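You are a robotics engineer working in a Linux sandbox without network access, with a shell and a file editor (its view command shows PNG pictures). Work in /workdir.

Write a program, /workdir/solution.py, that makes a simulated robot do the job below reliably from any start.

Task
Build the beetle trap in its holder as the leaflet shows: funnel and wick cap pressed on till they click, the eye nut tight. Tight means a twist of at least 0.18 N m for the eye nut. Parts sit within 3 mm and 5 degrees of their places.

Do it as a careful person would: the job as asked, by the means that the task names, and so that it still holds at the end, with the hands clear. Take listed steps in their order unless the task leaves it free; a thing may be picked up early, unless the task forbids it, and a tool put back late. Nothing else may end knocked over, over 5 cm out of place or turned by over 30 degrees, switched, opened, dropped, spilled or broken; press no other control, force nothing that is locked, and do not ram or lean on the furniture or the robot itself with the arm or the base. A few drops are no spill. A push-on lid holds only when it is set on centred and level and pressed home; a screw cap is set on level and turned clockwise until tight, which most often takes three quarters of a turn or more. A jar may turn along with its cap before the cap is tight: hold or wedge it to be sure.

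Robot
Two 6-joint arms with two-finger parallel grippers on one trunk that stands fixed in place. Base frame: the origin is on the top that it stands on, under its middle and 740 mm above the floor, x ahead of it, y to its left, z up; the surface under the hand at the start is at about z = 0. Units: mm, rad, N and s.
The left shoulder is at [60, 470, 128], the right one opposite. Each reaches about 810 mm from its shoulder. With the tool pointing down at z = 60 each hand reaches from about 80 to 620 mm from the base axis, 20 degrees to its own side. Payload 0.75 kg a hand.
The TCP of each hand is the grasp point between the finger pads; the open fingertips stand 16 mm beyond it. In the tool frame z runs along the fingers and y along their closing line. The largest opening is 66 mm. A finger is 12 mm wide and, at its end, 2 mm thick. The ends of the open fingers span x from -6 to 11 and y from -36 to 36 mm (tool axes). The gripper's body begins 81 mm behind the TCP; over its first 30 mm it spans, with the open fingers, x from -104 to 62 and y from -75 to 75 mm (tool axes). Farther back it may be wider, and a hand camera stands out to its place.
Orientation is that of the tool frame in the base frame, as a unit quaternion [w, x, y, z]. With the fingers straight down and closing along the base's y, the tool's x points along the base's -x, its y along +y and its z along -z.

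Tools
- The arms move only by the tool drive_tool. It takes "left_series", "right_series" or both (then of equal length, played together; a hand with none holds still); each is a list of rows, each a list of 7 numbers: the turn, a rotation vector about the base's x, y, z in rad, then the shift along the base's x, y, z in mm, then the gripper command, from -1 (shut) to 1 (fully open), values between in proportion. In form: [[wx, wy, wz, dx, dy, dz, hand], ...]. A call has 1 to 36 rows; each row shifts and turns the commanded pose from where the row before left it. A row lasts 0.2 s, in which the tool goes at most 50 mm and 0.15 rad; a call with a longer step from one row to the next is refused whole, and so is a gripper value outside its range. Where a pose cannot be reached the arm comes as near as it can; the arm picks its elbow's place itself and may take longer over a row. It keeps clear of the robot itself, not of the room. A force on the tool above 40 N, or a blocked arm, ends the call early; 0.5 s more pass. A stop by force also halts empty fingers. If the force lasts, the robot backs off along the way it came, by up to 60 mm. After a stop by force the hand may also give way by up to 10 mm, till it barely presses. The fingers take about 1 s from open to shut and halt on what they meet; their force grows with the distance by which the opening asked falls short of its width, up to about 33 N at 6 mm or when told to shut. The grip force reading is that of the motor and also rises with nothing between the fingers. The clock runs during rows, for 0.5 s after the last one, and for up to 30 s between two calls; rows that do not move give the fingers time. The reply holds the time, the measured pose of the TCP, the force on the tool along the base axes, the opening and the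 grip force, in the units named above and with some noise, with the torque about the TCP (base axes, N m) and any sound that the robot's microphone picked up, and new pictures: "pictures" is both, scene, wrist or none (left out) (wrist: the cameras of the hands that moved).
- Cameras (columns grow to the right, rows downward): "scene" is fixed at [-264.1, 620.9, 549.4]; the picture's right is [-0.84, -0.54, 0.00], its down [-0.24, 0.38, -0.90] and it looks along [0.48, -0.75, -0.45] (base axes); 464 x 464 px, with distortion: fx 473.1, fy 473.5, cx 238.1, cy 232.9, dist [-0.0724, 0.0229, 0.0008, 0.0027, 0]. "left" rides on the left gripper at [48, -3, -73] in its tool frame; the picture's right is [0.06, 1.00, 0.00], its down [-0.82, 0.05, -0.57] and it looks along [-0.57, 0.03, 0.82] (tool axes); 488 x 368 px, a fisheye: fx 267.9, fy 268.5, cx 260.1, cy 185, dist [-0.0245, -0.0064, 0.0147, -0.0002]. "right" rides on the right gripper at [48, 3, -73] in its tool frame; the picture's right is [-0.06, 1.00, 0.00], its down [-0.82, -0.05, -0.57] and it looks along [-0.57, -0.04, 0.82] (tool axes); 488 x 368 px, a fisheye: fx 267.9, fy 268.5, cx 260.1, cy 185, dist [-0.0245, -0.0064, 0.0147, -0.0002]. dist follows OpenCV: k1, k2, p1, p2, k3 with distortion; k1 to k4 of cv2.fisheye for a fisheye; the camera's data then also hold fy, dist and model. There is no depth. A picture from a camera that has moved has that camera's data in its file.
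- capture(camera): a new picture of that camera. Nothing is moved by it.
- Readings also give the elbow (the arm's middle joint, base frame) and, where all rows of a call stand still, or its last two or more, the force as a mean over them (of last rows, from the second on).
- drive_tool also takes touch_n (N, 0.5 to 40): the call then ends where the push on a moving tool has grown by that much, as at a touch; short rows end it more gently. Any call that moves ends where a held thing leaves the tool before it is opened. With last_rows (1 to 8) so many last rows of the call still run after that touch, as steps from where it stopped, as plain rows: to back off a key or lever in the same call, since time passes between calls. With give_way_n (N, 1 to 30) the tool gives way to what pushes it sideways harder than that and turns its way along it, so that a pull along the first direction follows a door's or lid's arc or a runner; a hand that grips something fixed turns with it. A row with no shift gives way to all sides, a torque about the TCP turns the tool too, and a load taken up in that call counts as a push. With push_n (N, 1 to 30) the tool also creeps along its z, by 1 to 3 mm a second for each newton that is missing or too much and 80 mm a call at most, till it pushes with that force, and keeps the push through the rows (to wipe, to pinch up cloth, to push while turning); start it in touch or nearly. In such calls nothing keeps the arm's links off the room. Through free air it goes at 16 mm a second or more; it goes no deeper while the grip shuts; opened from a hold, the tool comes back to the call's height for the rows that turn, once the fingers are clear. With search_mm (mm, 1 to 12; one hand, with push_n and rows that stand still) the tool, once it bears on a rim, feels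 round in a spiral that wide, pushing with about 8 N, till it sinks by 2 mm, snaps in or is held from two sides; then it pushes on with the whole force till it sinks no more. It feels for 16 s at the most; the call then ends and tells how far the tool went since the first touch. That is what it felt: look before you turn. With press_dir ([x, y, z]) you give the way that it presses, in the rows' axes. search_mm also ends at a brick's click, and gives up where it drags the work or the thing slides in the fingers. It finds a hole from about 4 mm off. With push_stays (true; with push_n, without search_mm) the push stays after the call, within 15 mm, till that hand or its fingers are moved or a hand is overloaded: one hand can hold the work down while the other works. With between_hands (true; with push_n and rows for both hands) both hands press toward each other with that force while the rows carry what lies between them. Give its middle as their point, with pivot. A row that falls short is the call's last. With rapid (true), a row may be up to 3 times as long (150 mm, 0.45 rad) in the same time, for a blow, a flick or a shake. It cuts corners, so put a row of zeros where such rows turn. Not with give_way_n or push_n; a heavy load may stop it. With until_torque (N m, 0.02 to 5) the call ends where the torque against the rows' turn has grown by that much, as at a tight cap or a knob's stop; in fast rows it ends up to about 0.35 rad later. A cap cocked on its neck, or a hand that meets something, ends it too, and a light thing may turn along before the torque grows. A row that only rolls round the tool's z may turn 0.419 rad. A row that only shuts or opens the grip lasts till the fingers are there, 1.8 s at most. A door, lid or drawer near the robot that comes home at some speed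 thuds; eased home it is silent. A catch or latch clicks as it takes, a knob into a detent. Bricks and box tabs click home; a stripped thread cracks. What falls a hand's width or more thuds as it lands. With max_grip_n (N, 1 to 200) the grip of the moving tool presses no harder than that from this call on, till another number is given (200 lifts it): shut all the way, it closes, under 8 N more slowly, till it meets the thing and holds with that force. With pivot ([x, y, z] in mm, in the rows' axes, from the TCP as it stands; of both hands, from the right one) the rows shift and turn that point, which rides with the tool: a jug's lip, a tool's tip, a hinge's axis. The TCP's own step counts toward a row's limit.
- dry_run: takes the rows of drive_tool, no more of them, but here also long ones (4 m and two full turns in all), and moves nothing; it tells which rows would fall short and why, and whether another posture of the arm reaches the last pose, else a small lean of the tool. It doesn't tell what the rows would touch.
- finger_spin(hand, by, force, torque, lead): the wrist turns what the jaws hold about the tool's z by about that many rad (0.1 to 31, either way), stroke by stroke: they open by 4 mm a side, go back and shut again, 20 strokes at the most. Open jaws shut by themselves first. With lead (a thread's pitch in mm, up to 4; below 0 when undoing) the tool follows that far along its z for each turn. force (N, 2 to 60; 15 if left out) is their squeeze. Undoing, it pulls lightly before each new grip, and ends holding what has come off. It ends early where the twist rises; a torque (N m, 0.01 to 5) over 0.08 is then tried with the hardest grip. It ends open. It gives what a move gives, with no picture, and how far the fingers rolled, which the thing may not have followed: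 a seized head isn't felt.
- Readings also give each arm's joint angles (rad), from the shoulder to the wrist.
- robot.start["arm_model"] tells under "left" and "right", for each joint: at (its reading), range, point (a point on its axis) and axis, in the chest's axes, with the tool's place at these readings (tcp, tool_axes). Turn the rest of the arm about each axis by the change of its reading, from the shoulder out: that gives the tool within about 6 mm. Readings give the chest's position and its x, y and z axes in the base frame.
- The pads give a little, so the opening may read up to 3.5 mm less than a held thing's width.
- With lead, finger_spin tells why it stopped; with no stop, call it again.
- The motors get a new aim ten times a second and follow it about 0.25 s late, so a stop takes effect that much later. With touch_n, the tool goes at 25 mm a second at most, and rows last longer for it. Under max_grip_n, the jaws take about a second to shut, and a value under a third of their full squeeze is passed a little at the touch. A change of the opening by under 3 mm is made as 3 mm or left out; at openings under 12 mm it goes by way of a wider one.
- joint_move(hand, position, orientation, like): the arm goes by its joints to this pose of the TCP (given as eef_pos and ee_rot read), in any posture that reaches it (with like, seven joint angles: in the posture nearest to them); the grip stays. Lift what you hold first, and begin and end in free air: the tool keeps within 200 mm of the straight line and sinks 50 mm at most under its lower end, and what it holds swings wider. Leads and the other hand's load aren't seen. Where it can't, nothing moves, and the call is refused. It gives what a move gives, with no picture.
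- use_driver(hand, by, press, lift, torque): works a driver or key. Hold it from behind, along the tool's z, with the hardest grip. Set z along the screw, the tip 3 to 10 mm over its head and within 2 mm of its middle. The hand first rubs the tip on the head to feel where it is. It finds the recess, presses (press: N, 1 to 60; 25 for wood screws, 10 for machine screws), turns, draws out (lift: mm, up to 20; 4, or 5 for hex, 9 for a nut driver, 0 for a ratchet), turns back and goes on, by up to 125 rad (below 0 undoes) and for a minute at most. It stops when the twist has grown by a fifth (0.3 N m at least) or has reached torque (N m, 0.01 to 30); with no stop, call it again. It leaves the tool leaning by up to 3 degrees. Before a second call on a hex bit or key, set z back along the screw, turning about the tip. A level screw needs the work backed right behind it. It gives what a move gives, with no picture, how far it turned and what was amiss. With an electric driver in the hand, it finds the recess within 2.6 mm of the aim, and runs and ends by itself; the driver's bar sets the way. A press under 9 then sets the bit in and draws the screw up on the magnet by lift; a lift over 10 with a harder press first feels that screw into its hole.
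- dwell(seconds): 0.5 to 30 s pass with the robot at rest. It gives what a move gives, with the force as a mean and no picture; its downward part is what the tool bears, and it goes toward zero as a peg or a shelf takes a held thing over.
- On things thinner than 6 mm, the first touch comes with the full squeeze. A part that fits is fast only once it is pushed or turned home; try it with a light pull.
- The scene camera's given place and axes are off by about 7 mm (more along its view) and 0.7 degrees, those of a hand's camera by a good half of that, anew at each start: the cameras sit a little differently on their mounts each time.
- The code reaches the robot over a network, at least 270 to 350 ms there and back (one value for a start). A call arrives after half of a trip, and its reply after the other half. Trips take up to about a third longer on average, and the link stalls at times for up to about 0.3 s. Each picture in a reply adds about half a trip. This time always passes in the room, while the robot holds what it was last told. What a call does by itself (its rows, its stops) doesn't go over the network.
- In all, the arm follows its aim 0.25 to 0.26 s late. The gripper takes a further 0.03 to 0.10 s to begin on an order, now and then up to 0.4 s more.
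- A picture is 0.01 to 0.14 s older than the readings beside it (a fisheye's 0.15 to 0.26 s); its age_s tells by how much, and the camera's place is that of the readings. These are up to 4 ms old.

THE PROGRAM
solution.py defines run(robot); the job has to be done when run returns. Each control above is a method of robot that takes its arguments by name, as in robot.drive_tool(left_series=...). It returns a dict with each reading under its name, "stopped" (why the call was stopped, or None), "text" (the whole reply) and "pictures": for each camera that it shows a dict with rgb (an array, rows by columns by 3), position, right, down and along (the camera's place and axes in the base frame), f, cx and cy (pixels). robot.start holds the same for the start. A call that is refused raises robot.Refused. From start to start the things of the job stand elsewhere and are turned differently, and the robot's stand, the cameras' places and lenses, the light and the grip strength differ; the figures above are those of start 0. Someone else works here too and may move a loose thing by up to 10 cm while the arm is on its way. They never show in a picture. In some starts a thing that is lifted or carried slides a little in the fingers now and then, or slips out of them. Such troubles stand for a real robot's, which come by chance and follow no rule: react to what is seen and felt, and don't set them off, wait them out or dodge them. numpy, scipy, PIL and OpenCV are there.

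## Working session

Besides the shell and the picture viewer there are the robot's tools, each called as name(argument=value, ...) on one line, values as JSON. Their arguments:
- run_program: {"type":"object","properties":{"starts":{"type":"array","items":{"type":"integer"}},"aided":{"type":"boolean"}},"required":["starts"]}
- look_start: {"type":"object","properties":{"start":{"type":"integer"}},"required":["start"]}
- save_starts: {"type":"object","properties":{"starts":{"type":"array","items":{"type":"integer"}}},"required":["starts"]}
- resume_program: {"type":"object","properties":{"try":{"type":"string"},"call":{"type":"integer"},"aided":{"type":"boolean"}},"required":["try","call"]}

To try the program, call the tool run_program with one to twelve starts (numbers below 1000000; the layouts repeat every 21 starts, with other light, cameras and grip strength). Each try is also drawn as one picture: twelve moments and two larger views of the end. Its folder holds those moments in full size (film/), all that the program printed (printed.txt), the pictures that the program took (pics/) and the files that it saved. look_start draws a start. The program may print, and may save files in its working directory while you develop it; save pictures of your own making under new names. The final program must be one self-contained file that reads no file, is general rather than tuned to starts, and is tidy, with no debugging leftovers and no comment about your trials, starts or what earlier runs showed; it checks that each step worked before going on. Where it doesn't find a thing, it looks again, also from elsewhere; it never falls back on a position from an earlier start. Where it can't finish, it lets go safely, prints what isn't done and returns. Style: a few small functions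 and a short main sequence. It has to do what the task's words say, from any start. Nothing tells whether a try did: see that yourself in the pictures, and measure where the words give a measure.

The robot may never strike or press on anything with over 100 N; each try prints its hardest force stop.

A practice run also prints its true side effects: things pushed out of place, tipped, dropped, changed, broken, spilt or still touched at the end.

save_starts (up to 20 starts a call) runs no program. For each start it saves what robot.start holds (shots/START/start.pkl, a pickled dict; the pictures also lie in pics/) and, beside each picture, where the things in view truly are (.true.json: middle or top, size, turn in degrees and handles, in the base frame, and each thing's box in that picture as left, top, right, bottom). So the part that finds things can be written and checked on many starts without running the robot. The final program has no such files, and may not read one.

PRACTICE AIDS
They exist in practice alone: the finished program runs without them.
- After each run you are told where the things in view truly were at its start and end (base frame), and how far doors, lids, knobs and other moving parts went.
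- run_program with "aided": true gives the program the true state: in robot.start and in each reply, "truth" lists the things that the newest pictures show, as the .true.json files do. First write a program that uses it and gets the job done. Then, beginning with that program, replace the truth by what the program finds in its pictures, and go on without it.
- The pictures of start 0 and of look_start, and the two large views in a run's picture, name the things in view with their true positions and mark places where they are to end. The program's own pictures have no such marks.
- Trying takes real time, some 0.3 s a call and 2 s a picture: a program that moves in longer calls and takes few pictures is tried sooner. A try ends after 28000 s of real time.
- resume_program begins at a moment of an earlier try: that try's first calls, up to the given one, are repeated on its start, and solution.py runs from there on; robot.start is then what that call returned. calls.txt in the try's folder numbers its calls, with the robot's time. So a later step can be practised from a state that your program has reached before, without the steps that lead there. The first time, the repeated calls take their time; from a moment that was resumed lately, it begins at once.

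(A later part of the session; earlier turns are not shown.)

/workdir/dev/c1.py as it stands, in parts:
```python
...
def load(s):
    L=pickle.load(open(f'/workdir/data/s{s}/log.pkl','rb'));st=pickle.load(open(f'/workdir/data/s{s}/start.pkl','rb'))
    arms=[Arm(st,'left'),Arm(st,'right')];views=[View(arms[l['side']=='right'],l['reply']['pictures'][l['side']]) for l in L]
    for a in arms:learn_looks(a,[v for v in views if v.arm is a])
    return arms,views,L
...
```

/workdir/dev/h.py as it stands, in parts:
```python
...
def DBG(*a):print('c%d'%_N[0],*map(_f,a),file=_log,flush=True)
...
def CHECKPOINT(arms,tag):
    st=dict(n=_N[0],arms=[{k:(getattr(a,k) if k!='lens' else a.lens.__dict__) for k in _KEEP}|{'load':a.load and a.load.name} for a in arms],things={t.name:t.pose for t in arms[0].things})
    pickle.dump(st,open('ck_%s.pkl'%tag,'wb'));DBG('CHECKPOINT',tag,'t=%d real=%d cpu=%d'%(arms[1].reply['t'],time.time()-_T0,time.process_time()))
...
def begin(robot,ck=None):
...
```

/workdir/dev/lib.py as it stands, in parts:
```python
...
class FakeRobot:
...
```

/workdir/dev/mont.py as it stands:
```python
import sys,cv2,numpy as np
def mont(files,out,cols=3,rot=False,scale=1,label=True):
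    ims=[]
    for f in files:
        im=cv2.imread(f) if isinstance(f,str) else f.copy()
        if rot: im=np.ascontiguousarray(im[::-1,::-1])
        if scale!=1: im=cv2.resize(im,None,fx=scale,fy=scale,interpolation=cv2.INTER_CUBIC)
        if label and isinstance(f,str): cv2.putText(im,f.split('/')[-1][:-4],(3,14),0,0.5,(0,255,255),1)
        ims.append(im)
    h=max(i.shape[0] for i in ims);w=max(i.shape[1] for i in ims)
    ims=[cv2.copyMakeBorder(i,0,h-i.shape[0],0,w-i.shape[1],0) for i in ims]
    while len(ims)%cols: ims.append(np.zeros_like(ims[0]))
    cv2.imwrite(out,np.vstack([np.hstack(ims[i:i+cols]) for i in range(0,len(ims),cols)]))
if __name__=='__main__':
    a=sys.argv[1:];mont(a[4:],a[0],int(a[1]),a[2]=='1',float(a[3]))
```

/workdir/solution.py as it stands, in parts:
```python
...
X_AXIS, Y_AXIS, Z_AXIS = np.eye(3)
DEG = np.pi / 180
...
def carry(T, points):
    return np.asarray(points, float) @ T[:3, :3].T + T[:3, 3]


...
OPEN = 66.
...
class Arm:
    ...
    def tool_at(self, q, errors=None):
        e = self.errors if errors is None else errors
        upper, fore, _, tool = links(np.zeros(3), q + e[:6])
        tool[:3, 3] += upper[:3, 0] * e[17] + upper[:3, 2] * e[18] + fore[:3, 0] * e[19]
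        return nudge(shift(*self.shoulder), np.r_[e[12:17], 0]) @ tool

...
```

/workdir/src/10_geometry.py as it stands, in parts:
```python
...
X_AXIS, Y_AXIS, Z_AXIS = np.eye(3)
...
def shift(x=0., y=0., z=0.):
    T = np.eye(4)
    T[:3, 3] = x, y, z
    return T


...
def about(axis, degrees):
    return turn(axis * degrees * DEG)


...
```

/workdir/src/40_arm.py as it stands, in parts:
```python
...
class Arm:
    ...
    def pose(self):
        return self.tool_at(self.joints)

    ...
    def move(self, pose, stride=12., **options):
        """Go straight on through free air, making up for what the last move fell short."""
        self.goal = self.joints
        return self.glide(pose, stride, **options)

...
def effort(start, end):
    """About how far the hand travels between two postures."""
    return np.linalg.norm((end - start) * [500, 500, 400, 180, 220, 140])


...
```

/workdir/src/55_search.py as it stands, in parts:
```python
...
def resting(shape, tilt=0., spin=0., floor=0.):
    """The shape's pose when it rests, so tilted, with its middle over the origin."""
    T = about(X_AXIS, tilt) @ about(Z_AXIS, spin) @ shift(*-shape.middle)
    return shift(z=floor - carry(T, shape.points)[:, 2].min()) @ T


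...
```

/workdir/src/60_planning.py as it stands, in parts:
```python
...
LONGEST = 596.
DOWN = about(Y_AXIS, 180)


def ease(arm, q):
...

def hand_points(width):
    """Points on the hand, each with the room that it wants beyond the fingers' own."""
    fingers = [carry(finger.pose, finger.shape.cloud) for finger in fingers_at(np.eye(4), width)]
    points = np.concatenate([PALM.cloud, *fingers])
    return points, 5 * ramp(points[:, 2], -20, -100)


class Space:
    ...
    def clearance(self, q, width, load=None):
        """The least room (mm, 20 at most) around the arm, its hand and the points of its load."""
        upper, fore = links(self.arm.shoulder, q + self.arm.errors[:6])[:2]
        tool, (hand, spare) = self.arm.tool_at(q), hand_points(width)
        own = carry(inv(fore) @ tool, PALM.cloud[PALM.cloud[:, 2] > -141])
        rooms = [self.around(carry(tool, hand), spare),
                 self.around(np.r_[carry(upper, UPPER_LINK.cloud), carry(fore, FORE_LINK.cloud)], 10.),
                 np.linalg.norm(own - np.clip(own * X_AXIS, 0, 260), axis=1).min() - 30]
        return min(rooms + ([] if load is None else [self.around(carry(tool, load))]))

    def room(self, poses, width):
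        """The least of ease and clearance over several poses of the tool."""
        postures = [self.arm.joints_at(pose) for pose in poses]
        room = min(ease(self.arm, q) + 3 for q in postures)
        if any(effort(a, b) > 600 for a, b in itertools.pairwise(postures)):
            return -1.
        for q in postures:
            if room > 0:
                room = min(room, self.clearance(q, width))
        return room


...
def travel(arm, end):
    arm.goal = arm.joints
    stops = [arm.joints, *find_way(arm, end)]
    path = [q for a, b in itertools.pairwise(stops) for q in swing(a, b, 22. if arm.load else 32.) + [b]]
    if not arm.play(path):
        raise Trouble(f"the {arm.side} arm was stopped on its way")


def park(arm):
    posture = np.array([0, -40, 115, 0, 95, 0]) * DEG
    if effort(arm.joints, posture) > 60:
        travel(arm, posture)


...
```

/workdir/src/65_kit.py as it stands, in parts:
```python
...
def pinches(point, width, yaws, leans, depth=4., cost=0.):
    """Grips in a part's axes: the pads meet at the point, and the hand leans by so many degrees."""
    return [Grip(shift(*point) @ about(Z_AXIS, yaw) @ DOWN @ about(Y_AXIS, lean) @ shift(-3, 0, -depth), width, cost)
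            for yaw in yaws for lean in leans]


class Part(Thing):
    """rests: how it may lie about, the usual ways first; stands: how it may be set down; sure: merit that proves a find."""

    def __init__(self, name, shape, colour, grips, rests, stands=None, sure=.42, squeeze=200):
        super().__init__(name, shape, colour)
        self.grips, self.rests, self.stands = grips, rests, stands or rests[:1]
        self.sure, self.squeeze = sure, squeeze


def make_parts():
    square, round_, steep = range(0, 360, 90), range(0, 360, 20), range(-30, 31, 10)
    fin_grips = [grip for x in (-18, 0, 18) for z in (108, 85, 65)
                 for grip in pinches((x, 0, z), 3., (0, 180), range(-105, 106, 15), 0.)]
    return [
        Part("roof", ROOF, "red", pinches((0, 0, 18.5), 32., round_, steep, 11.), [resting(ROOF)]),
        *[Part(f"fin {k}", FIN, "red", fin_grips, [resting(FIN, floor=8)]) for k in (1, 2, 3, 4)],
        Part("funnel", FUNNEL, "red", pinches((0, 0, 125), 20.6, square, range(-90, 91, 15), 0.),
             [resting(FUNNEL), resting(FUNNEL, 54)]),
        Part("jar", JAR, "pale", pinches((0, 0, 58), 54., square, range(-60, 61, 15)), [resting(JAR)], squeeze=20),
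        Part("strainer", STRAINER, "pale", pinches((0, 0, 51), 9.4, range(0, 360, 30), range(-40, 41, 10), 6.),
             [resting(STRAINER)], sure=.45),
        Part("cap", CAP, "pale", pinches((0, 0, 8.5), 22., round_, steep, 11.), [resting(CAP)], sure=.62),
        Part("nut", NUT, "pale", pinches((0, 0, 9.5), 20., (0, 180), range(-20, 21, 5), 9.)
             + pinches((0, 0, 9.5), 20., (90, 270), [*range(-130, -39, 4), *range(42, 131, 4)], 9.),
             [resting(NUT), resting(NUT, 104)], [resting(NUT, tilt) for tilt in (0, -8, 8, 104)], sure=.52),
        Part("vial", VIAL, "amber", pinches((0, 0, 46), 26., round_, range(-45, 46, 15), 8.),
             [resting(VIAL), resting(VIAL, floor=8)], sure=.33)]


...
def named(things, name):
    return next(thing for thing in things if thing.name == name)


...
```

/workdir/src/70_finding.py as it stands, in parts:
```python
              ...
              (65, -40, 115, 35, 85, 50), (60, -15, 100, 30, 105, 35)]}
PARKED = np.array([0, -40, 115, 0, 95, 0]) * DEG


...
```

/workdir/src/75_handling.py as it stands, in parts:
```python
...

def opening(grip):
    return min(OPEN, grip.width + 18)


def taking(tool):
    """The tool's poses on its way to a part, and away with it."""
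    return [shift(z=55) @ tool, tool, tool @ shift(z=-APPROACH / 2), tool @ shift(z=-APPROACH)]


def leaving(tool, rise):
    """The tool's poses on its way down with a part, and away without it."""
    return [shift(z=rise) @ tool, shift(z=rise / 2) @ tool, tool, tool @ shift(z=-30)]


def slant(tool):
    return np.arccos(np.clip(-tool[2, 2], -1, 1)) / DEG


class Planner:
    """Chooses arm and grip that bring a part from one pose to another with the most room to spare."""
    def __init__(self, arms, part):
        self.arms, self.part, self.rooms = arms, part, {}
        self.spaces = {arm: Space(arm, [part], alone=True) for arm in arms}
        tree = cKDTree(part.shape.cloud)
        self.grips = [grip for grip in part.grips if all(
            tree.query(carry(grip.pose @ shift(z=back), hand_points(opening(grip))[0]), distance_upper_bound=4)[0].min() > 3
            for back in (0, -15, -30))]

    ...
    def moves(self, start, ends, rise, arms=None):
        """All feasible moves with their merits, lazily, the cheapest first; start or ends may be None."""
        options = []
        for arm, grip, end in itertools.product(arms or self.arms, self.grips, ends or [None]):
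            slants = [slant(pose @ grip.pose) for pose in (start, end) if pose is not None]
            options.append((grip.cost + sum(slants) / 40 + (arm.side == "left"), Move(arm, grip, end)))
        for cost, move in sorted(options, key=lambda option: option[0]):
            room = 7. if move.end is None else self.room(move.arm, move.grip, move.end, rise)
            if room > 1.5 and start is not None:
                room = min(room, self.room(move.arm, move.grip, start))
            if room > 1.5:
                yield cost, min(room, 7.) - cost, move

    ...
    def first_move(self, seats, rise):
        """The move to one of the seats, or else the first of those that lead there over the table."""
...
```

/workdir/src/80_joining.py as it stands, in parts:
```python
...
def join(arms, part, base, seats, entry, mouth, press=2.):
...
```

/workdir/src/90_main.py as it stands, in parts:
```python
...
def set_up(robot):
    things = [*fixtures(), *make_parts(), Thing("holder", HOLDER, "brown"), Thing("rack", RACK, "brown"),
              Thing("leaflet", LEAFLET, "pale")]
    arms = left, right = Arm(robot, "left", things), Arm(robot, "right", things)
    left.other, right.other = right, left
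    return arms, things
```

```bash
cd /workdir; cat >> dev/lib.py <<'E'
def load_world(s):
    r=FakeRobot(pickle.load(open(f'/workdir/data/s{s}/start.pkl','rb')));arms,things=set_up(r);st=pickle.load(open(f'/workdir/data/world{s}.pkl','rb'))
    for t in things:t.pose=st['things'].get(t.name)
    for a,e,w in zip(arms,st['errors'],st['wood']):a.errors,a.wood=e,w
    return arms,things
E
cat > dev/p1.py <<'E'
exec(open('/workdir/dev/lib.py').read())
for s in eval(sys.argv[1]):
    arms,things=load_world(s);N=lambda n:named(things,n);msg=[]
    def do(part,seats,rise):
        t0=time.time();m=part.name[:4]+':'
        if part.pose is None:part.pose=seats[0];return
        for _ in range(3):
            try:P=Planner(arms,part);move,last=P.first_move(seats,rise)
            except Trouble:m+='FAIL';part.pose=seats[0];break
            m+=' %s%d>%d'%(move.arm.side[0].upper(),slant(part.pose@move.grip.pose),slant(move.end@move.grip.pose));part.pose=move.end
            if last:break
        msg.append(m+' %ds'%(time.time()-t0))
    R12=[about(Z_AXIS,a) for a in range(0,360,30)]
    do(N('jar'),[N('holder').pose@Q@shift(z=8) for Q in QUARTERS],53)
    do(N('strainer'),[N('jar').pose@Q@shift(z=3) for Q in QUARTERS],97)
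    do(N('funnel'),[N('jar').pose@Q@shift(z=66.5) for Q in QUARTERS],34)
    F=N('funnel').pose;F=F@min(QUARTERS,key=lambda Q:-(F@Q)[0,0])
    for k,Q in enumerate(QUARTERS,1):
        f=N(f'fin {k}');P=Planner(arms,f);seat=F@Q@shift(38,0,42.5)
        msg.append('f%d '%k+'/'.join(''.join(str(min(9,len(list(P.moves(None,[seat],rise,[a])))//3)) for a in arms) for rise in(135,30)));f.pose=seat
    do(N('roof'),[F@about(Z_AXIS,-90)@shift(z=156)],58)
    do(N('nut'),[F@Q@shift(z=180) for Q in R12],35)
    do(N('vial'),[N('roof').pose@shift(30,-30,-29)@Q for Q in R12[::3]],62)
    do(N('cap'),[N('vial').pose@shift(z=50)@Q for Q in R12[::3]],30)
    print(s,*msg,sep=' | ',flush=True)
E
export OMP_NUM_THREADS=1 OPENBLAS_NUM_THREADS=1; timeout 500 python dev/p1.py "[0,2,4]" > /tmp/a 2>&1 & timeout 500 python dev/p1.py "[1,11,7]" > /tmp/b 2>&1; wait; cat /tmp/a /tmp/b
```

```text
0 | jar: L0>0 0s | stra: L9>10 5s | funn: R24>29 0s | f1 00/04 | f2 90/93 | f3 19/99 | f4 09/09 | roof:FAIL 0s | nut: R1>2 R26>77 20s | vial: L45>45 4s | cap: R0>0 6s
2 | jar: R0>0 0s | stra: L0>0 R0>0 11s | funn: R0>0 0s | f1 03/09 | f2 83/97 | f3 09/09 | f4 09/09 | roof:FAIL 0s | nut: R43>61 10s | vial: R0>0 4s | cap: R0>0 7s
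4 | jar: R0>0 0s | stra: R0>0 4s | funn: R39>14 0s | f1 03/09 | f2 93/97 | f3 09/09 | f4 09/09 | roof:FAIL 0s | nut: R44>61 11s | vial: L1>0 R0>0 14s | cap: R0>0 7s
1 | jar: R30>29 0s | stra: R0>0 5s | funn: R39>14 0s | f1 02/09 | f2 92/96 | f3 09/09 | f4 09/09 | roof:FAIL 0s | nut: R34>70 11s | vial: R0>0 5s | cap: R0>0 7s
11 | jar: R0>0 0s | stra: R0>0 5s | funn: R0>0 0s | f1 05/09 | f2 93/97 | f3 09/09 | f4 09/09 | roof:FAIL 0s | nut: R42>61 12s | vial: L0>0 R45>44 15s | cap: R0>0 8s
7 | jar: L0>0 0s | stra: R0>0 5s | funn: R38>14 0s | f1 00/04 | f2 90/93 | f3 19/99 | f4 09/09 | roof:FAIL 0s | nut:FAIL 22s | vial: R45>45 5s | cap: R10>9 7s
```

```bash
cd /workdir; python - <<'E'
p='/workdir/src/60_planning.py';s=open(p).read()
s=s.replace('''def hand_points(width):''','''@functools.lru_cache(64)
def hand_points(width):''')
s=s.replace('''        tool, (hand, spare) = self.arm.tool_at(q), hand_points(width)''','''        tool, (hand, spare) = self.arm.tool_at(q), hand_points(round(width))''')
s=s.replace('''    posture = np.array([0, -40, 115, 0, 95, 0]) * DEG
    if effort(arm.joints, posture) > 60:
        travel(arm, posture)''','''    if effort(arm.joints, PARKED) > 60:
        travel(arm, PARKED)''').replace("DOWN = about(Y_AXIS, 180)\n","DOWN = about(Y_AXIS, 180)\nPARKED = np.array([0, -40, 115, 0, 95, 0]) * DEG\n")
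open(p,'w').write(s)
p='/workdir/src/70_finding.py';s=open(p).read()
s=s.replace("PARKED = np.array([0, -40, 115, 0, 95, 0]) * DEG\n","")
open(p,'w').write(s)
p='/workdir/src/75_handling.py';s=open(p).read()
i=s.index("        tree = cKDTree(part.shape.cloud)");j=s.index("    def room(self")
s=s[:i]+"\n"+s[j:]
s=s.replace("self.grips, ends or","self.part.grips, ends or")
s=s.replace('''def opening(grip):
    return min(OPEN, grip.width + 18)


''','')
open(p,'w').write(s)
p='/workdir/src/65_kit.py';s=open(p).read()
s=s.replace('''class Part(Thing):''','''def opening(grip):
    return min(OPEN, grip.width + 18)


def reachable(shape, grips):
    """Those of the grips that the open hand gets to without touching the shape."""
    tree = cKDTree(shape.cloud)
    return [grip for grip in grips if all(
        tree.query(carry(grip.pose @ shift(z=back), hand_points(opening(grip))[0]), distance_upper_bound=3)[0].min() > 2
        for back in (0, -15, -30))]


class Part(Thing):''')
s=s.replace("self.grips, self.rests, self.stands = grips, rests","self.grips, self.rests, self.stands = reachable(shape, grips), rests")
s=s.replace("pinches((0, 0, 18.5), 32.","pinches((0, 0, 20), 32.")
s=s.replace("[resting(NUT), resting(NUT, 104)], [resting(NUT, tilt) for tilt in (0, -8, 8, 104)], sure=.52)","[resting(NUT, 104), resting(NUT)], sure=.52)")
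s=s.replace("[*range(-130, -39, 4), *range(42, 131, 4)]","[*range(-130, -39, 5), *range(40, 131, 5)]")
open(p,'w').write(s)
E
cat > dev/build.sh <<'E'
#!/bin/bash
cd /workdir; cat src/*.py dev/h.py "$1" > solution.py; python -m py_compile solution.py
E
chmod +x dev/build.sh
cat > dev/r1.py <<'E'
def run(robot):
    arms,things=begin(robot);N=lambda n:named(things,n)
    try:
        join(arms,N('jar'),N('holder'),[Q@shift(z=8) for Q in QUARTERS],28,(0,0,42));CHECKPOINT(arms,'jar')
        join(arms,N('strainer'),N('jar'),[Q@shift(z=3) for Q in QUARTERS],72,(0,0,85));CHECKPOINT(arms,'strainer')
        join(arms,N('funnel'),N('jar'),[Q@shift(z=66.5) for Q in QUARTERS],8.5,(0,0,82),12);CHECKPOINT(arms,'funnel')
    except Exception:DBG(traceback.format_exc())
E
dev/build.sh dev/r1.py
export OMP_NUM_THREADS=1 OPENBLAS_NUM_THREADS=1; timeout 500 python dev/p1.py "[0,2,4,3,10]" > /tmp/a 2>&1 & timeout 500 python dev/p1.py "[1,11,7,6,9]" > /tmp/b 2>&1; wait; cat /tmp/a /tmp/b
```

```text
0 | jar: L0>0 0s | stra: L9>10 5s | funn: R24>29 0s | f1 00/04 | f2 90/93 | f3 19/99 | f4 09/09 | roof: R20>19 0s | nut: R24>79 8s | vial: L45>45 4s | cap: R0>0 5s
2 | jar: R0>0 0s | stra: L0>0 R0>0 11s | funn: R0>0 0s | f1 03/09 | f2 83/97 | f3 09/09 | f4 09/09 | roof: R0>0 0s | nut: R40>64 10s | vial: R0>0 5s | cap: R0>0 7s
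4 | jar: R0>0 0s | stra: R0>0 4s | funn: R39>14 0s | f1 03/09 | f2 93/97 | f3 09/09 | f4 09/09 | roof: R0>0 0s | nut: R41>64 11s | vial: L30>30 R45>45 20s | cap: R0>0 8s
3 | jar: L0>0 1s | stra: L9>9 5s | funn: R38>15 0s | f1 00/04 | f2 90/93 | f3 19/99 | f4 09/09 | roof: R19>20 0s | nut: R2>1 R39>64 18s | vial: L45>44 4s | cap: R0>0 6s
10 | jar: L0>0 0s | stra: R0>0 7s | funn: R32>29 0s | f1 00/04 | f2 90/93 | f3 19/99 | f4 09/09 | roof: R19>19 0s | nut: R39>64 10s
1 | jar: R30>29 0s | stra: R0>0 5s | funn: R39>14 0s | f1 02/09 | f2 92/96 | f3 09/09 | f4 09/09 | roof: R0>0 0s | nut: R34>70 10s | vial: R0>0 4s | cap: R0>0 7s
11 | jar: R0>0 0s | stra: R0>0 5s | funn: R0>0 0s | f1 05/09 | f2 93/97 | f3 09/09 | f4 09/09 | roof: R0>0 0s | nut: R39>64 11s | vial: L14>15 R15>14 19s | cap: R0>0 8s
7 | jar: L0>0 0s | stra: R0>0 5s | funn: R38>14 0s | f1 00/04 | f2 90/93 | f3 19/99 | f4 09/09 | roof: R20>19 0s | nut:FAIL 18s | vial: R45>45 5s | cap: R10>9 7s
6 | jar: R0>0 0s | stra: R0>0 4s | funn: R9>44 0s | f1 03/09 | f2 93/97 | f3 09/09 | f4 09/09 | roof: R0>0 0s | nut: R39>64 11s | vial: R0>0 5s | cap: R0>0 8s
9 | jar: R0>0 0s | stra: R0>0 4s | funn: R9>44 0s | f1 03/09 | f2 93/97 | f3 09/09 | f4 09/09 | roof: R0>0 0s | nut: R39>64 10s | vial: R45>44 6s | cap: R20>19 8s
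```

run_program(starts=[0,2])

```text
start 0: the program ran to its end; ended at 264 s after 80 calls; force stops 0; side effects: none; picture: runs/016_start0/film.png
truly, at the start (base frame, mm): catch jar middle [63.0, 135.0, 38.0], turned 152.0 degrees; drain strainer middle [400.0, 70.0, 29.0], turned 140.0 degrees; trap fin middle [269.0, 228.0, 70.0], turned -9.0 degrees; trap fin middle [261.0, 183.0, 70.0], turned -9.0 degrees; trap fin middle [254.0, 139.0, 70.0], turned -9.0 degrees; trap fin middle [247.0, 94.0, 70.0], turned -9.0 degrees; trap roof middle [361.0, -419.0, 12.0], turned 63.0 degrees; lure vial middle [365.0, 201.0, 30.0], turned -74.0 degrees; trap funnel middle [372.0, -161.0, 77.0], turned 162.0 degrees; eye nut middle [265.0, -270.0, 8.0], turned -174.0 degrees; wick cap middle [201.0, -330.0, 10.0], turned -147.0 degrees; fin rack middle [234.0, 165.0, 22.0], turned -99.0 degrees; trap leaflet middle [624.0, -81.0, 133.0], turned -90.0 degrees
truly, at the end (base frame, mm): catch jar middle [291.0, -40.0, 46.0], turned 0.0 degrees; drain strainer middle [290.0, -39.0, 41.0], turned -178.0 degrees; trap fin middle [269.0, 228.0, 70.0], turned -9.0 degrees; trap fin middle [261.0, 183.0, 70.0], turned -9.0 degrees; trap fin middle [254.0, 139.0, 70.0], turned -9.0 degrees; trap fin middle [247.0, 94.0, 70.0], turned -9.0 degrees; trap roof middle [361.0, -419.0, 12.0], turned 63.0 degrees; lure vial middle [365.0, 201.0, 30.0], turned -74.0 degrees; trap funnel middle [453.0, -184.0, 78.0], turned 81.0 degrees; eye nut middle [265.0, -270.0, 8.0], turned -174.0 degrees; wick cap middle [201.0, -330.0, 10.0], turned -147.0 degrees; trap leaflet middle [624.0, -81.0, 133.0], turned -90.0 degrees; fin rack middle [234.0, 165.0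, 22.0], turned -99.0 degrees

start 2: the program ran to its end; ended at 384 s after 119 calls; force stops 0; side effects: none; picture: runs/016_start2/film.png
truly, at the start (base frame, mm): catch jar middle [174.0, -129.0, 38.0], turned 69.0 degrees; drain strainer middle [359.0, 244.0, 29.0], turned -9.0 degrees; trap fin middle [331.0, 122.0, 70.0], turned 2.0 degrees; trap fin middle [332.0, 77.0, 70.0], turned 2.0 degrees; trap fin middle [334.0, 32.0, 70.0], turned 2.0 degrees; trap fin middle [335.0, -13.0, 70.0], turned 2.0 degrees; trap roof middle [304.0, -524.0, 12.0], turned -41.0 degrees; lure vial middle [105.0, -19.0, 30.0], turned -98.0 degrees; trap funnel middle [290.0, -310.0, 99.0], turned -90.0 degrees; eye nut middle [467.0, -287.0, 8.0], turned 43.0 degrees; wick cap middle [163.0, -321.0, 10.0], turned 110.0 degrees
truly, at the end (base frame, mm): catch jar middle [289.0, -140.0, 46.0], turned -90.0 degrees; drain strainer middle [289.0, -140.0, 41.0], turned 180.0 degrees; trap fin middle [331.0, 122.0, 70.0], turned 2.0 degrees; trap fin middle [332.0, 77.0, 70.0], turned 2.0 degrees; trap fin middle [334.0, 32.0, 70.0], turned 2.0 degrees; trap fin middle [335.0, -13.0, 70.0], turned 2.0 degrees; trap roof middle [304.0, -524.0, 12.0], turned -41.0 degrees; lure vial middle [105.0, -19.0, 30.0], turned -98.0 degrees; trap funnel middle [290.0, -140.0, 175.0], turned 89.0 degrees; eye nut middle [467.0, -287.0, 8.0], turned 43.0 degrees; wick cap middle [163.0, -321.0, 10.0], turned 110.0 degrees; fin rack middle [309.0, 54.0, 22.0], turned -88.0 degrees; trap leaflet middle [563.0, -16.0, 133.0], turned -80.0 degrees
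```

```bash
cd /workdir; cat runs/016_start0/dbg.txt; echo; cat runs/016_start2/dbg.txt; ls runs/016_start2 | head -40 | tr '\n' ' '; tail -5 runs/016_start2/calls.txt | cut -c1-200
```

```text
c2 move jar left True 0.48 0.20
c6 recheck jar 0.90 [1.6 -0.2 -0.6 -0.1 -0.4 -0.2]
c8 take 25 [-0.2 0.4 0.6 -0.3 0.2 0.1]
c9 take 8 [0.7 0.2 0.5 0.2 -0.1 -0.1]
c10 take 0 [0.2 0.1 -0.1 0.2 -0.1 -0.3]
c11 grip jar 53.00 54.00 18.90
c21 sight 0.72 0.56 [0.7 0.3 0.4 0.2 0.1 -0.1] [0.2 -0.1 0.2 0.5 -0.2 -0.0]
c22 above 10 [-1.7 -1.4 38.0 -0.1 -0.0 -0.1]
c23 above 6 [0.1 -0.0 34.4 -0.0 0.1 -0.1]
c24 above 3 [0.1 0.1 30.6 -0.0 0.1 -0.0]
c25 in [0.2 -0.1 21.5 -0.0 0.1 -0.0] [6.9 -17.2 0.6]
c26 low [0.6 -0.4 1.1 0.1 -0.0 0.0] [7.6 -15.7 8.4]
c27 pressed [0.4 -0.3 0.9 0.5 0.2 0.2] t: 75.5
left_eef_pos: [279.1, -49.3, 66.2]
left_ee_rot: [0.021, 1.0, -0.004, 0.02]
left_wrist_force: [7.1, -17.5, 11.9]
left_torque: [0.59, 0.14, 0.05]
left_grip_width: 53.0
left_gripper_force: 18.9
left_joint angles: [1.178, 0.787, 0.0, 0.89, -0.021, 1.41, -1.969]
left_elbow: [157.0, 234.9, 297.8]
right_eef_pos: [184.9, -60.7, 80.7]
right_ee_rot: [0.282, 0.525, 0.662, 0.455]
right_wrist_force: [2.7, -8.3, 2.2]
right_torque: [0.03, 0.21, 0.24]
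right_grip_width: 66.0
right_gripper_force: 0.0
right_joint angles: [1.7, 0.332, 0.0, 2.094, -1.422, 1.103, -2.255]
right_elbow: [40.0, -317.1, 392.0]
left joints allow a turn about the tool's z of: [1.047, -4.887]
chest position: [0.0, -0.2, 128.0]
chest axes: [[1.0, 0.0, 0.0001], [0.0, 1.0, 0.0], [-0.0001, 0.0, 1.0]]
c34 seated 0.70 0.58 [1.2 -0.4 0.3 0.6 -1.0 0.1]
c34 CHECKPOINT jar t=91 real=81 cpu=7
c34 move strainer left True 9.82 10.19
c38 recheck strainer 0.83 [-0.4 -1.3 -0.3 -0.2 0.1 -0.1]
c40 take 25 [2.0 2.2 3.9 -0.2 -0.2 0.3]
c41 take 8 [1.2 -0.6 1.1 -0.3 -0.4 0.1]
c42 take 0 [-0.4 -1.5 -0.7 0.1 -0.1 -0.1]
c43 grip strainer 8.40 9.40 33.10
c53 sight 0.69 0.79 [0.1 1.2 1.0 -0.1 0.4 -0.3] [0.2 0.4 0.3 0.1 -0.8 -0.0]
c54 above 10 [0.5 -1.6 82.2 0.5 0.4 0.1]
c55 above 6 [0.5 -0.2 77.7 -0.1 -0.1 -0.3]
c56 above 3 [-1.4 0.1 74.7 -0.1 0.3 -0.3]
c57 in [-0.3 0.5 64.5 -0.0 0.0 0.2] [7.1 -15.7 2.7]
c58 low [0.8 0.3 8.7 -0.3 0.2 0.6] [1.3 -2.6 4.2]
c59 pressed [1.0 0.4 2.4 -0.3 0.2 0.7] t: 176.3
left_eef_pos: [282.8, -52.1, 65.8]
left_ee_rot: [0.086, 0.7, 0.706, -0.061]
left_wrist_force: [1.9, -2.8, 3.1]
left_torque: [0.21, 0.09, -0.01]
left_grip_width: 8.4
left_gripper_force: 33.3
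left_joint angles: [1.148, 0.677, 0.0, 1.108, 0.056, 1.155, -0.431]
left_elbow: [155.9, 256.1, 325.2]
right_eef_pos: [346.9, -66.7, 132.4]
right_ee_rot: [0.088, 0.68, -0.583, -0.436]
right_wrist_force: [-15.1, -11.6, -1.4]
right_torque: [0.0, -0.28, -0.22]
right_grip_width: 66.0
right_gripper_force: 0.1
right_joint angles: [0.653, 0.719, 0.0, 1.058, 0.84, 1.758, -1.082]
right_elbow: [252.7, -322.9, 315.0]
left joints allow a turn about the tool's z of: [2.618, -3.491]
chest position: [0.0, -0.2, 128.0]
chest axes: [[1.0, 0.0, 0.0], [0.0, 1.0, 0.0], [0.0, 0.0, 1.0]]
c68 seated 0.02 0.28 [1.7 1.5 2.8 0.7 -1.5 0.4]
c68 CHECKPOINT strainer t=220 real=210 cpu=21
c68 move funnel right True 24.12 28.60
c73 recheck funnel 0.72 [-0.5 -0.4 -0.4 -0.4 -0.6 -0.4]
c75 take 25 [-0.7 -0.9 -1.0 -0.1 0.4 0.0]
c76 take 8 [0.5 -0.2 0.9 0.0 -0.2 -0.1]
c77 take 0 [0.9 0.3 2.1 0.2 -0.2 0.3]
c78 grip funnel 20.40 20.60 33.10
c80 STOPPED stopped in row 22 (right hand): the held thing left the tool; the commanded pose is now the measured one
c80 Traceback (most recent call last):
  File "solution.py", line 1339, in run
    join(arms,N('funnel'),N('jar'),[Q@shift(z=66.5) for Q in QUARTERS],8.5,(0,0,82),12);CHECKPOINT(arms,'funnel')
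    ~~~~^^^^^^^^^^^^^^^^^^^^^^^^^^^^^^^^^^^^^^^^^^^^^^^^^^^^^^^^^^^^^^^^^^^^^^^^^^^^^^^
  File "solution.py", line 1251, in join
    travel(arm, arm.joints_at(joint.tool_at(entry + 25)))
    ~~~~~~^^^^^^^^^^^^^^^^^^^^^^^^^^^^^^^^^^^^^^^^^^^^^^^
  File "solution.py", line 887, in travel
    raise Trouble(f"the {arm.side} arm was stopped on its way")
<run_path>.Trouble: the right arm was stopped on its way


c2 move jar right True 0.33 0.11
c6 recheck jar 0.89 [0.9 0.3 -0.8 -0.2 -0.0 0.1]
c8 take 25 [-0.2 0.9 0.2 0.1 -0.0 -0.1]
c9 take 8 [-0.9 -0.0 -0.4 0.1 -0.0 -0.2]
c10 take 0 [-0.6 0.2 -0.8 -0.1 -0.0 0.3]
c11 grip jar 53.20 54.00 18.90
c20 sight 0.80 0.44 [0.4 -0.5 0.4 -0.0 0.2 -0.2] [0.8 -0.6 0.2 -0.1 -0.2 -0.2]
c21 above 10 [-1.1 0.7 37.0 -0.2 0.1 -0.1]
c22 above 6 [-0.8 -0.3 35.7 -0.4 0.2 0.0]
c23 above 3 [0.1 0.3 31.6 -0.1 -0.1 0.0]
c24 in [0.6 0.6 21.4 0.1 -0.2 -0.1] [-0.9 -0.5 2.5]
c25 low [0.6 0.6 4.5 0.1 -0.2 -0.1] [1.9 1.9 3.4]
c26 pressed [0.2 -0.4 1.1 0.1 -0.2 -0.1] t: 68.8
left_eef_pos: [228.4, -71.5, 100.6]
left_ee_rot: [0.301, -0.023, 0.9, -0.314]
left_wrist_force: [0.7, 11.6, 0.8]
left_torque: [-0.12, 0.12, -0.24]
left_grip_width: 66.0
left_gripper_force: 0.0
left_joint angles: [1.438, 0.421, 0.0, 1.682, -1.134, 0.555, 2.349]
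left_elbow: [82.9, 295.0, 377.0]
right_eef_pos: [291.0, -146.8, 68.1]
right_ee_rot: [0.02, 0.999, 0.039, -0.011]
right_wrist_force: [3.1, 1.6, 14.0]
right_torque: [-0.15, 0.29, -0.02]
right_grip_width: 53.2
right_gripper_force: 19.1
right_joint angles: [0.953, 0.271, 0.0, 1.763, -0.009, 1.152, -2.262]
right_elbow: [140.1, -357.8, 401.0]
right joints allow a turn about the tool's z of: [5.236, -0.698]
chest position: [0.1, 0.1, 128.2]
chest axes: [[1.0, 0.0, 0.0001], [0.0, 1.0, 0.0], [-0.0001, 0.0, 1.0]]
c34 seated 0.65 0.42 [1.1 -0.8 0.5 -0.8 -1.3 -0.2]
c34 CHECKPOINT jar t=74 real=79 cpu=6
c34 move strainer left False 0.54 0.00
c39 recheck strainer 0.60 [0.3 -0.7 0.3 -0.3 -1.1 -0.3]
c41 take 25 [-2.3 -0.5 1.6 0.1 0.1 -0.5]
c42 take 8 [0.2 -1.8 0.5 -0.2 -0.1 -0.3]
c43 take 0 [-0.1 0.7 0.2 -0.1 0.1 -0.0]
c44 grip strainer 8.60 9.40 32.80
c49 set down [-1.1 0.2 -0.8 0.0 0.0 -0.0]
c51 move strainer right True 0.00 1.29
c56 recheck strainer 0.74 [-1.7 0.7 -0.4 0.2 0.4 0.1]
c58 take 25 [0.6 -1.7 -4.9 -0.7 -0.2 -0.1]
c59 take 8 [-0.4 -0.4 -1.0 0.0 0.1 -0.1]
c60 take 0 [-1.0 1.1 2.2 0.6 0.2 0.3]
c61 grip strainer 8.40 9.40 33.30
c72 sight 0.64 0.69 [-0.0 -0.3 -0.2 0.1 -0.5 -0.1] [0.1 0.3 0.2 -0.1 -0.7 0.3]
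c73 above 10 [0.4 -0.8 83.2 0.1 -0.4 0.0]
c74 above 6 [-0.9 -0.1 78.5 -0.1 -0.0 0.1]
c75 above 3 [-1.1 -0.2 73.6 0.1 0.2 0.1]
c76 in [0.3 -0.0 66.8 0.1 0.2 0.1] [1.5 -0.8 4.2]
c77 low [1.0 -0.4 5.6 -0.3 -0.3 0.1] [0.3 0.6 4.3]
c78 pressed [1.7 0.1 1.5 -0.4 -0.5 -0.0] t: 246.0
left_eef_pos: [362.4, 11.7, 186.7]
left_ee_rot: [0.39, 0.893, 0.135, -0.18]
left_wrist_force: [0.4, -1.5, 3.5]
left_torque: [0.0, -0.18, 0.17]
left_grip_width: 18.4
left_gripper_force: 0.0
left_joint angles: [0.731, 0.4, 0.0, 1.401, 0.916, 1.079, -2.459]
left_elbow: [187.9, 356.0, 381.0]
right_eef_pos: [293.5, -143.2, 70.2]
right_ee_rot: [0.024, 0.734, -0.678, 0.001]
right_wrist_force: [1.6, 1.9, 9.4]
right_torque: [-0.39, 0.12, -0.02]
right_grip_width: 8.4
right_gripper_force: 33.2
right_joint angles: [0.949, 0.283, 0.0, 1.735, 0.002, 1.173, -0.703]
right_elbow: [141.9, -356.1, 400.0]
right joints allow a turn about the tool's z of: [3.665, -2.269]
chest position: [0.1, 0.1, 128.2]
chest axes: [[1.0, 0.0, 0.0001], [0.0, 1.0, 0.0], [-0.0001, 0.0, 1.0]]
c86 seated 0.00 0.65 [-0.2 1.2 1.5 -0.5 1.0 0.7]
c86 CHECKPOINT strainer t=252 real=235 cpu=24
c86 move funnel right True 0.35 1.61
c91 recheck funnel 0.57 [0.8 0.2 0.2 0.3 -0.3 3.2]
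c93 take 25 [-1.8 0.1 0.8 -0.1 0.1 -0.4]
c94 take 8 [-0.4 0.1 -0.5 0.1 -0.2 0.1]
c95 take 0 [0.7 0.6 0.6 0.1 -0.2 0.1]
c96 grip funnel 20.60 20.60 33.00
c105 sight 0.61 0.58 [-0.2 0.7 1.3 0.9 0.8 -0.7] [-0.5 0.2 0.1 0.1 -0.4 0.3]
c106 above 10 [0.5 -0.2 17.9 -0.3 -0.3 0.1]
c107 above 6 [-0.3 -0.1 13.2 -0.0 0.2 0.1]
c108 above 3 [-0.2 0.0 13.0 -0.0 0.2 0.1]
c109 in [-0.2 0.6 5.3 -0.0 0.2 0.1] [0.8 1.1 3.9]
c110 low [0.6 0.9 5.6 0.2 0.0 0.1] [-5.3 -6.2 -4.9]
c111 pressed [-1.5 -2.9 1.6 -1.1 1.0 0.0] t: 356.2
left_eef_pos: [394.8, -5.8, 178.6]
left_ee_rot: [0.547, 0.788, -0.275, -0.074]
left_wrist_force: [2.4, -0.7, 4.2]
left_torque: [0.1, -0.19, 0.28]
left_grip_width: 18.4
left_gripper_force: 0.1
left_joint angles: [0.641, 0.656, 0.0, 1.159, 1.211, 1.319, 2.775]
left_elbow: [244.9, 332.0, 329.0]
right_eef_pos: [288.3, -148.0, 198.5]
right_ee_rot: [0.006, 0.999, 0.041, -0.003]
right_wrist_force: [2.6, 1.7, 21.4]
right_torque: [-0.48, 0.31, 0.0]
right_grip_width: 20.6
right_gripper_force: 33.5
right_joint angles: [0.955, 0.131, 0.0, 1.506, -0.002, 1.518, -2.271]
right_elbow: [117.0, -390.1, 418.0]
right joints allow a turn about the tool's z of: [5.236, -0.698]
chest position: [0.1, 0.1, 128.2]
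chest axes: [[1.0, 0.0, 0.0002], [0.0, 1.0, -0.0001], [-0.0002, 0.0001, 1.0]]
c119 seated 0.51 0.47 [-3.2 0.6 5.0 0.3 0.5 -1.4]
c119 CHECKPOINT funnel t=363 real=349 cpu=30
calls.txt ck_funnel.pkl ck_jar.pkl ck_strainer.pkl dbg.txt film film.png pics printed.txt show_001.pkl show_001_recheck.jpg show_002.pkl show_002_sight.jpg show_003.pkl show_003_seated.jpg show_004.pkl show_004_recheck.jpg show_005.pkl show_005_recheck.jpg show_006.pkl show_006_sight.jpg show_007.pkl show_007_seated.jpg show_008.pkl show_008_recheck.jpg show_009.pkl show_009_sight.jpg show_010.pkl show_010_seated.jpg solution.py 115 366.9 s drive_tool
116 367.2 s capture
117 375.9 s drive_tool
118 383.1 s drive_tool
119 383.5 s capture
```

```bash
cd /workdir; cat > dev/sh.py <<'E'
import sys,glob,cv2,numpy as np
# sh.py RUN n1 n2 ... : stack show pictures, 3 per row by default
run=sys.argv[1];ims=[];cols=4
for a in sys.argv[2:]:
    if a.startswith('c'):cols=int(a[1:]);continue
    if '_' in a:run=a;continue
    im=cv2.imread(glob.glob(f'/workdir/runs/{run}/show_{int(a):03d}_*.jpg')[0]);ims+=[im[:,k:k+480] for k in range(0,im.shape[1],480)]
while len(ims)%cols:ims.append(0*ims[0])
cv2.imwrite('/workdir/m.png',np.vstack([np.hstack(ims[i:i+cols]) for i in range(0,len(ims),cols)]))
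E
python dev/sh.py 016_start2 2 3 6 8 9 10
```

```text
(no output)
```

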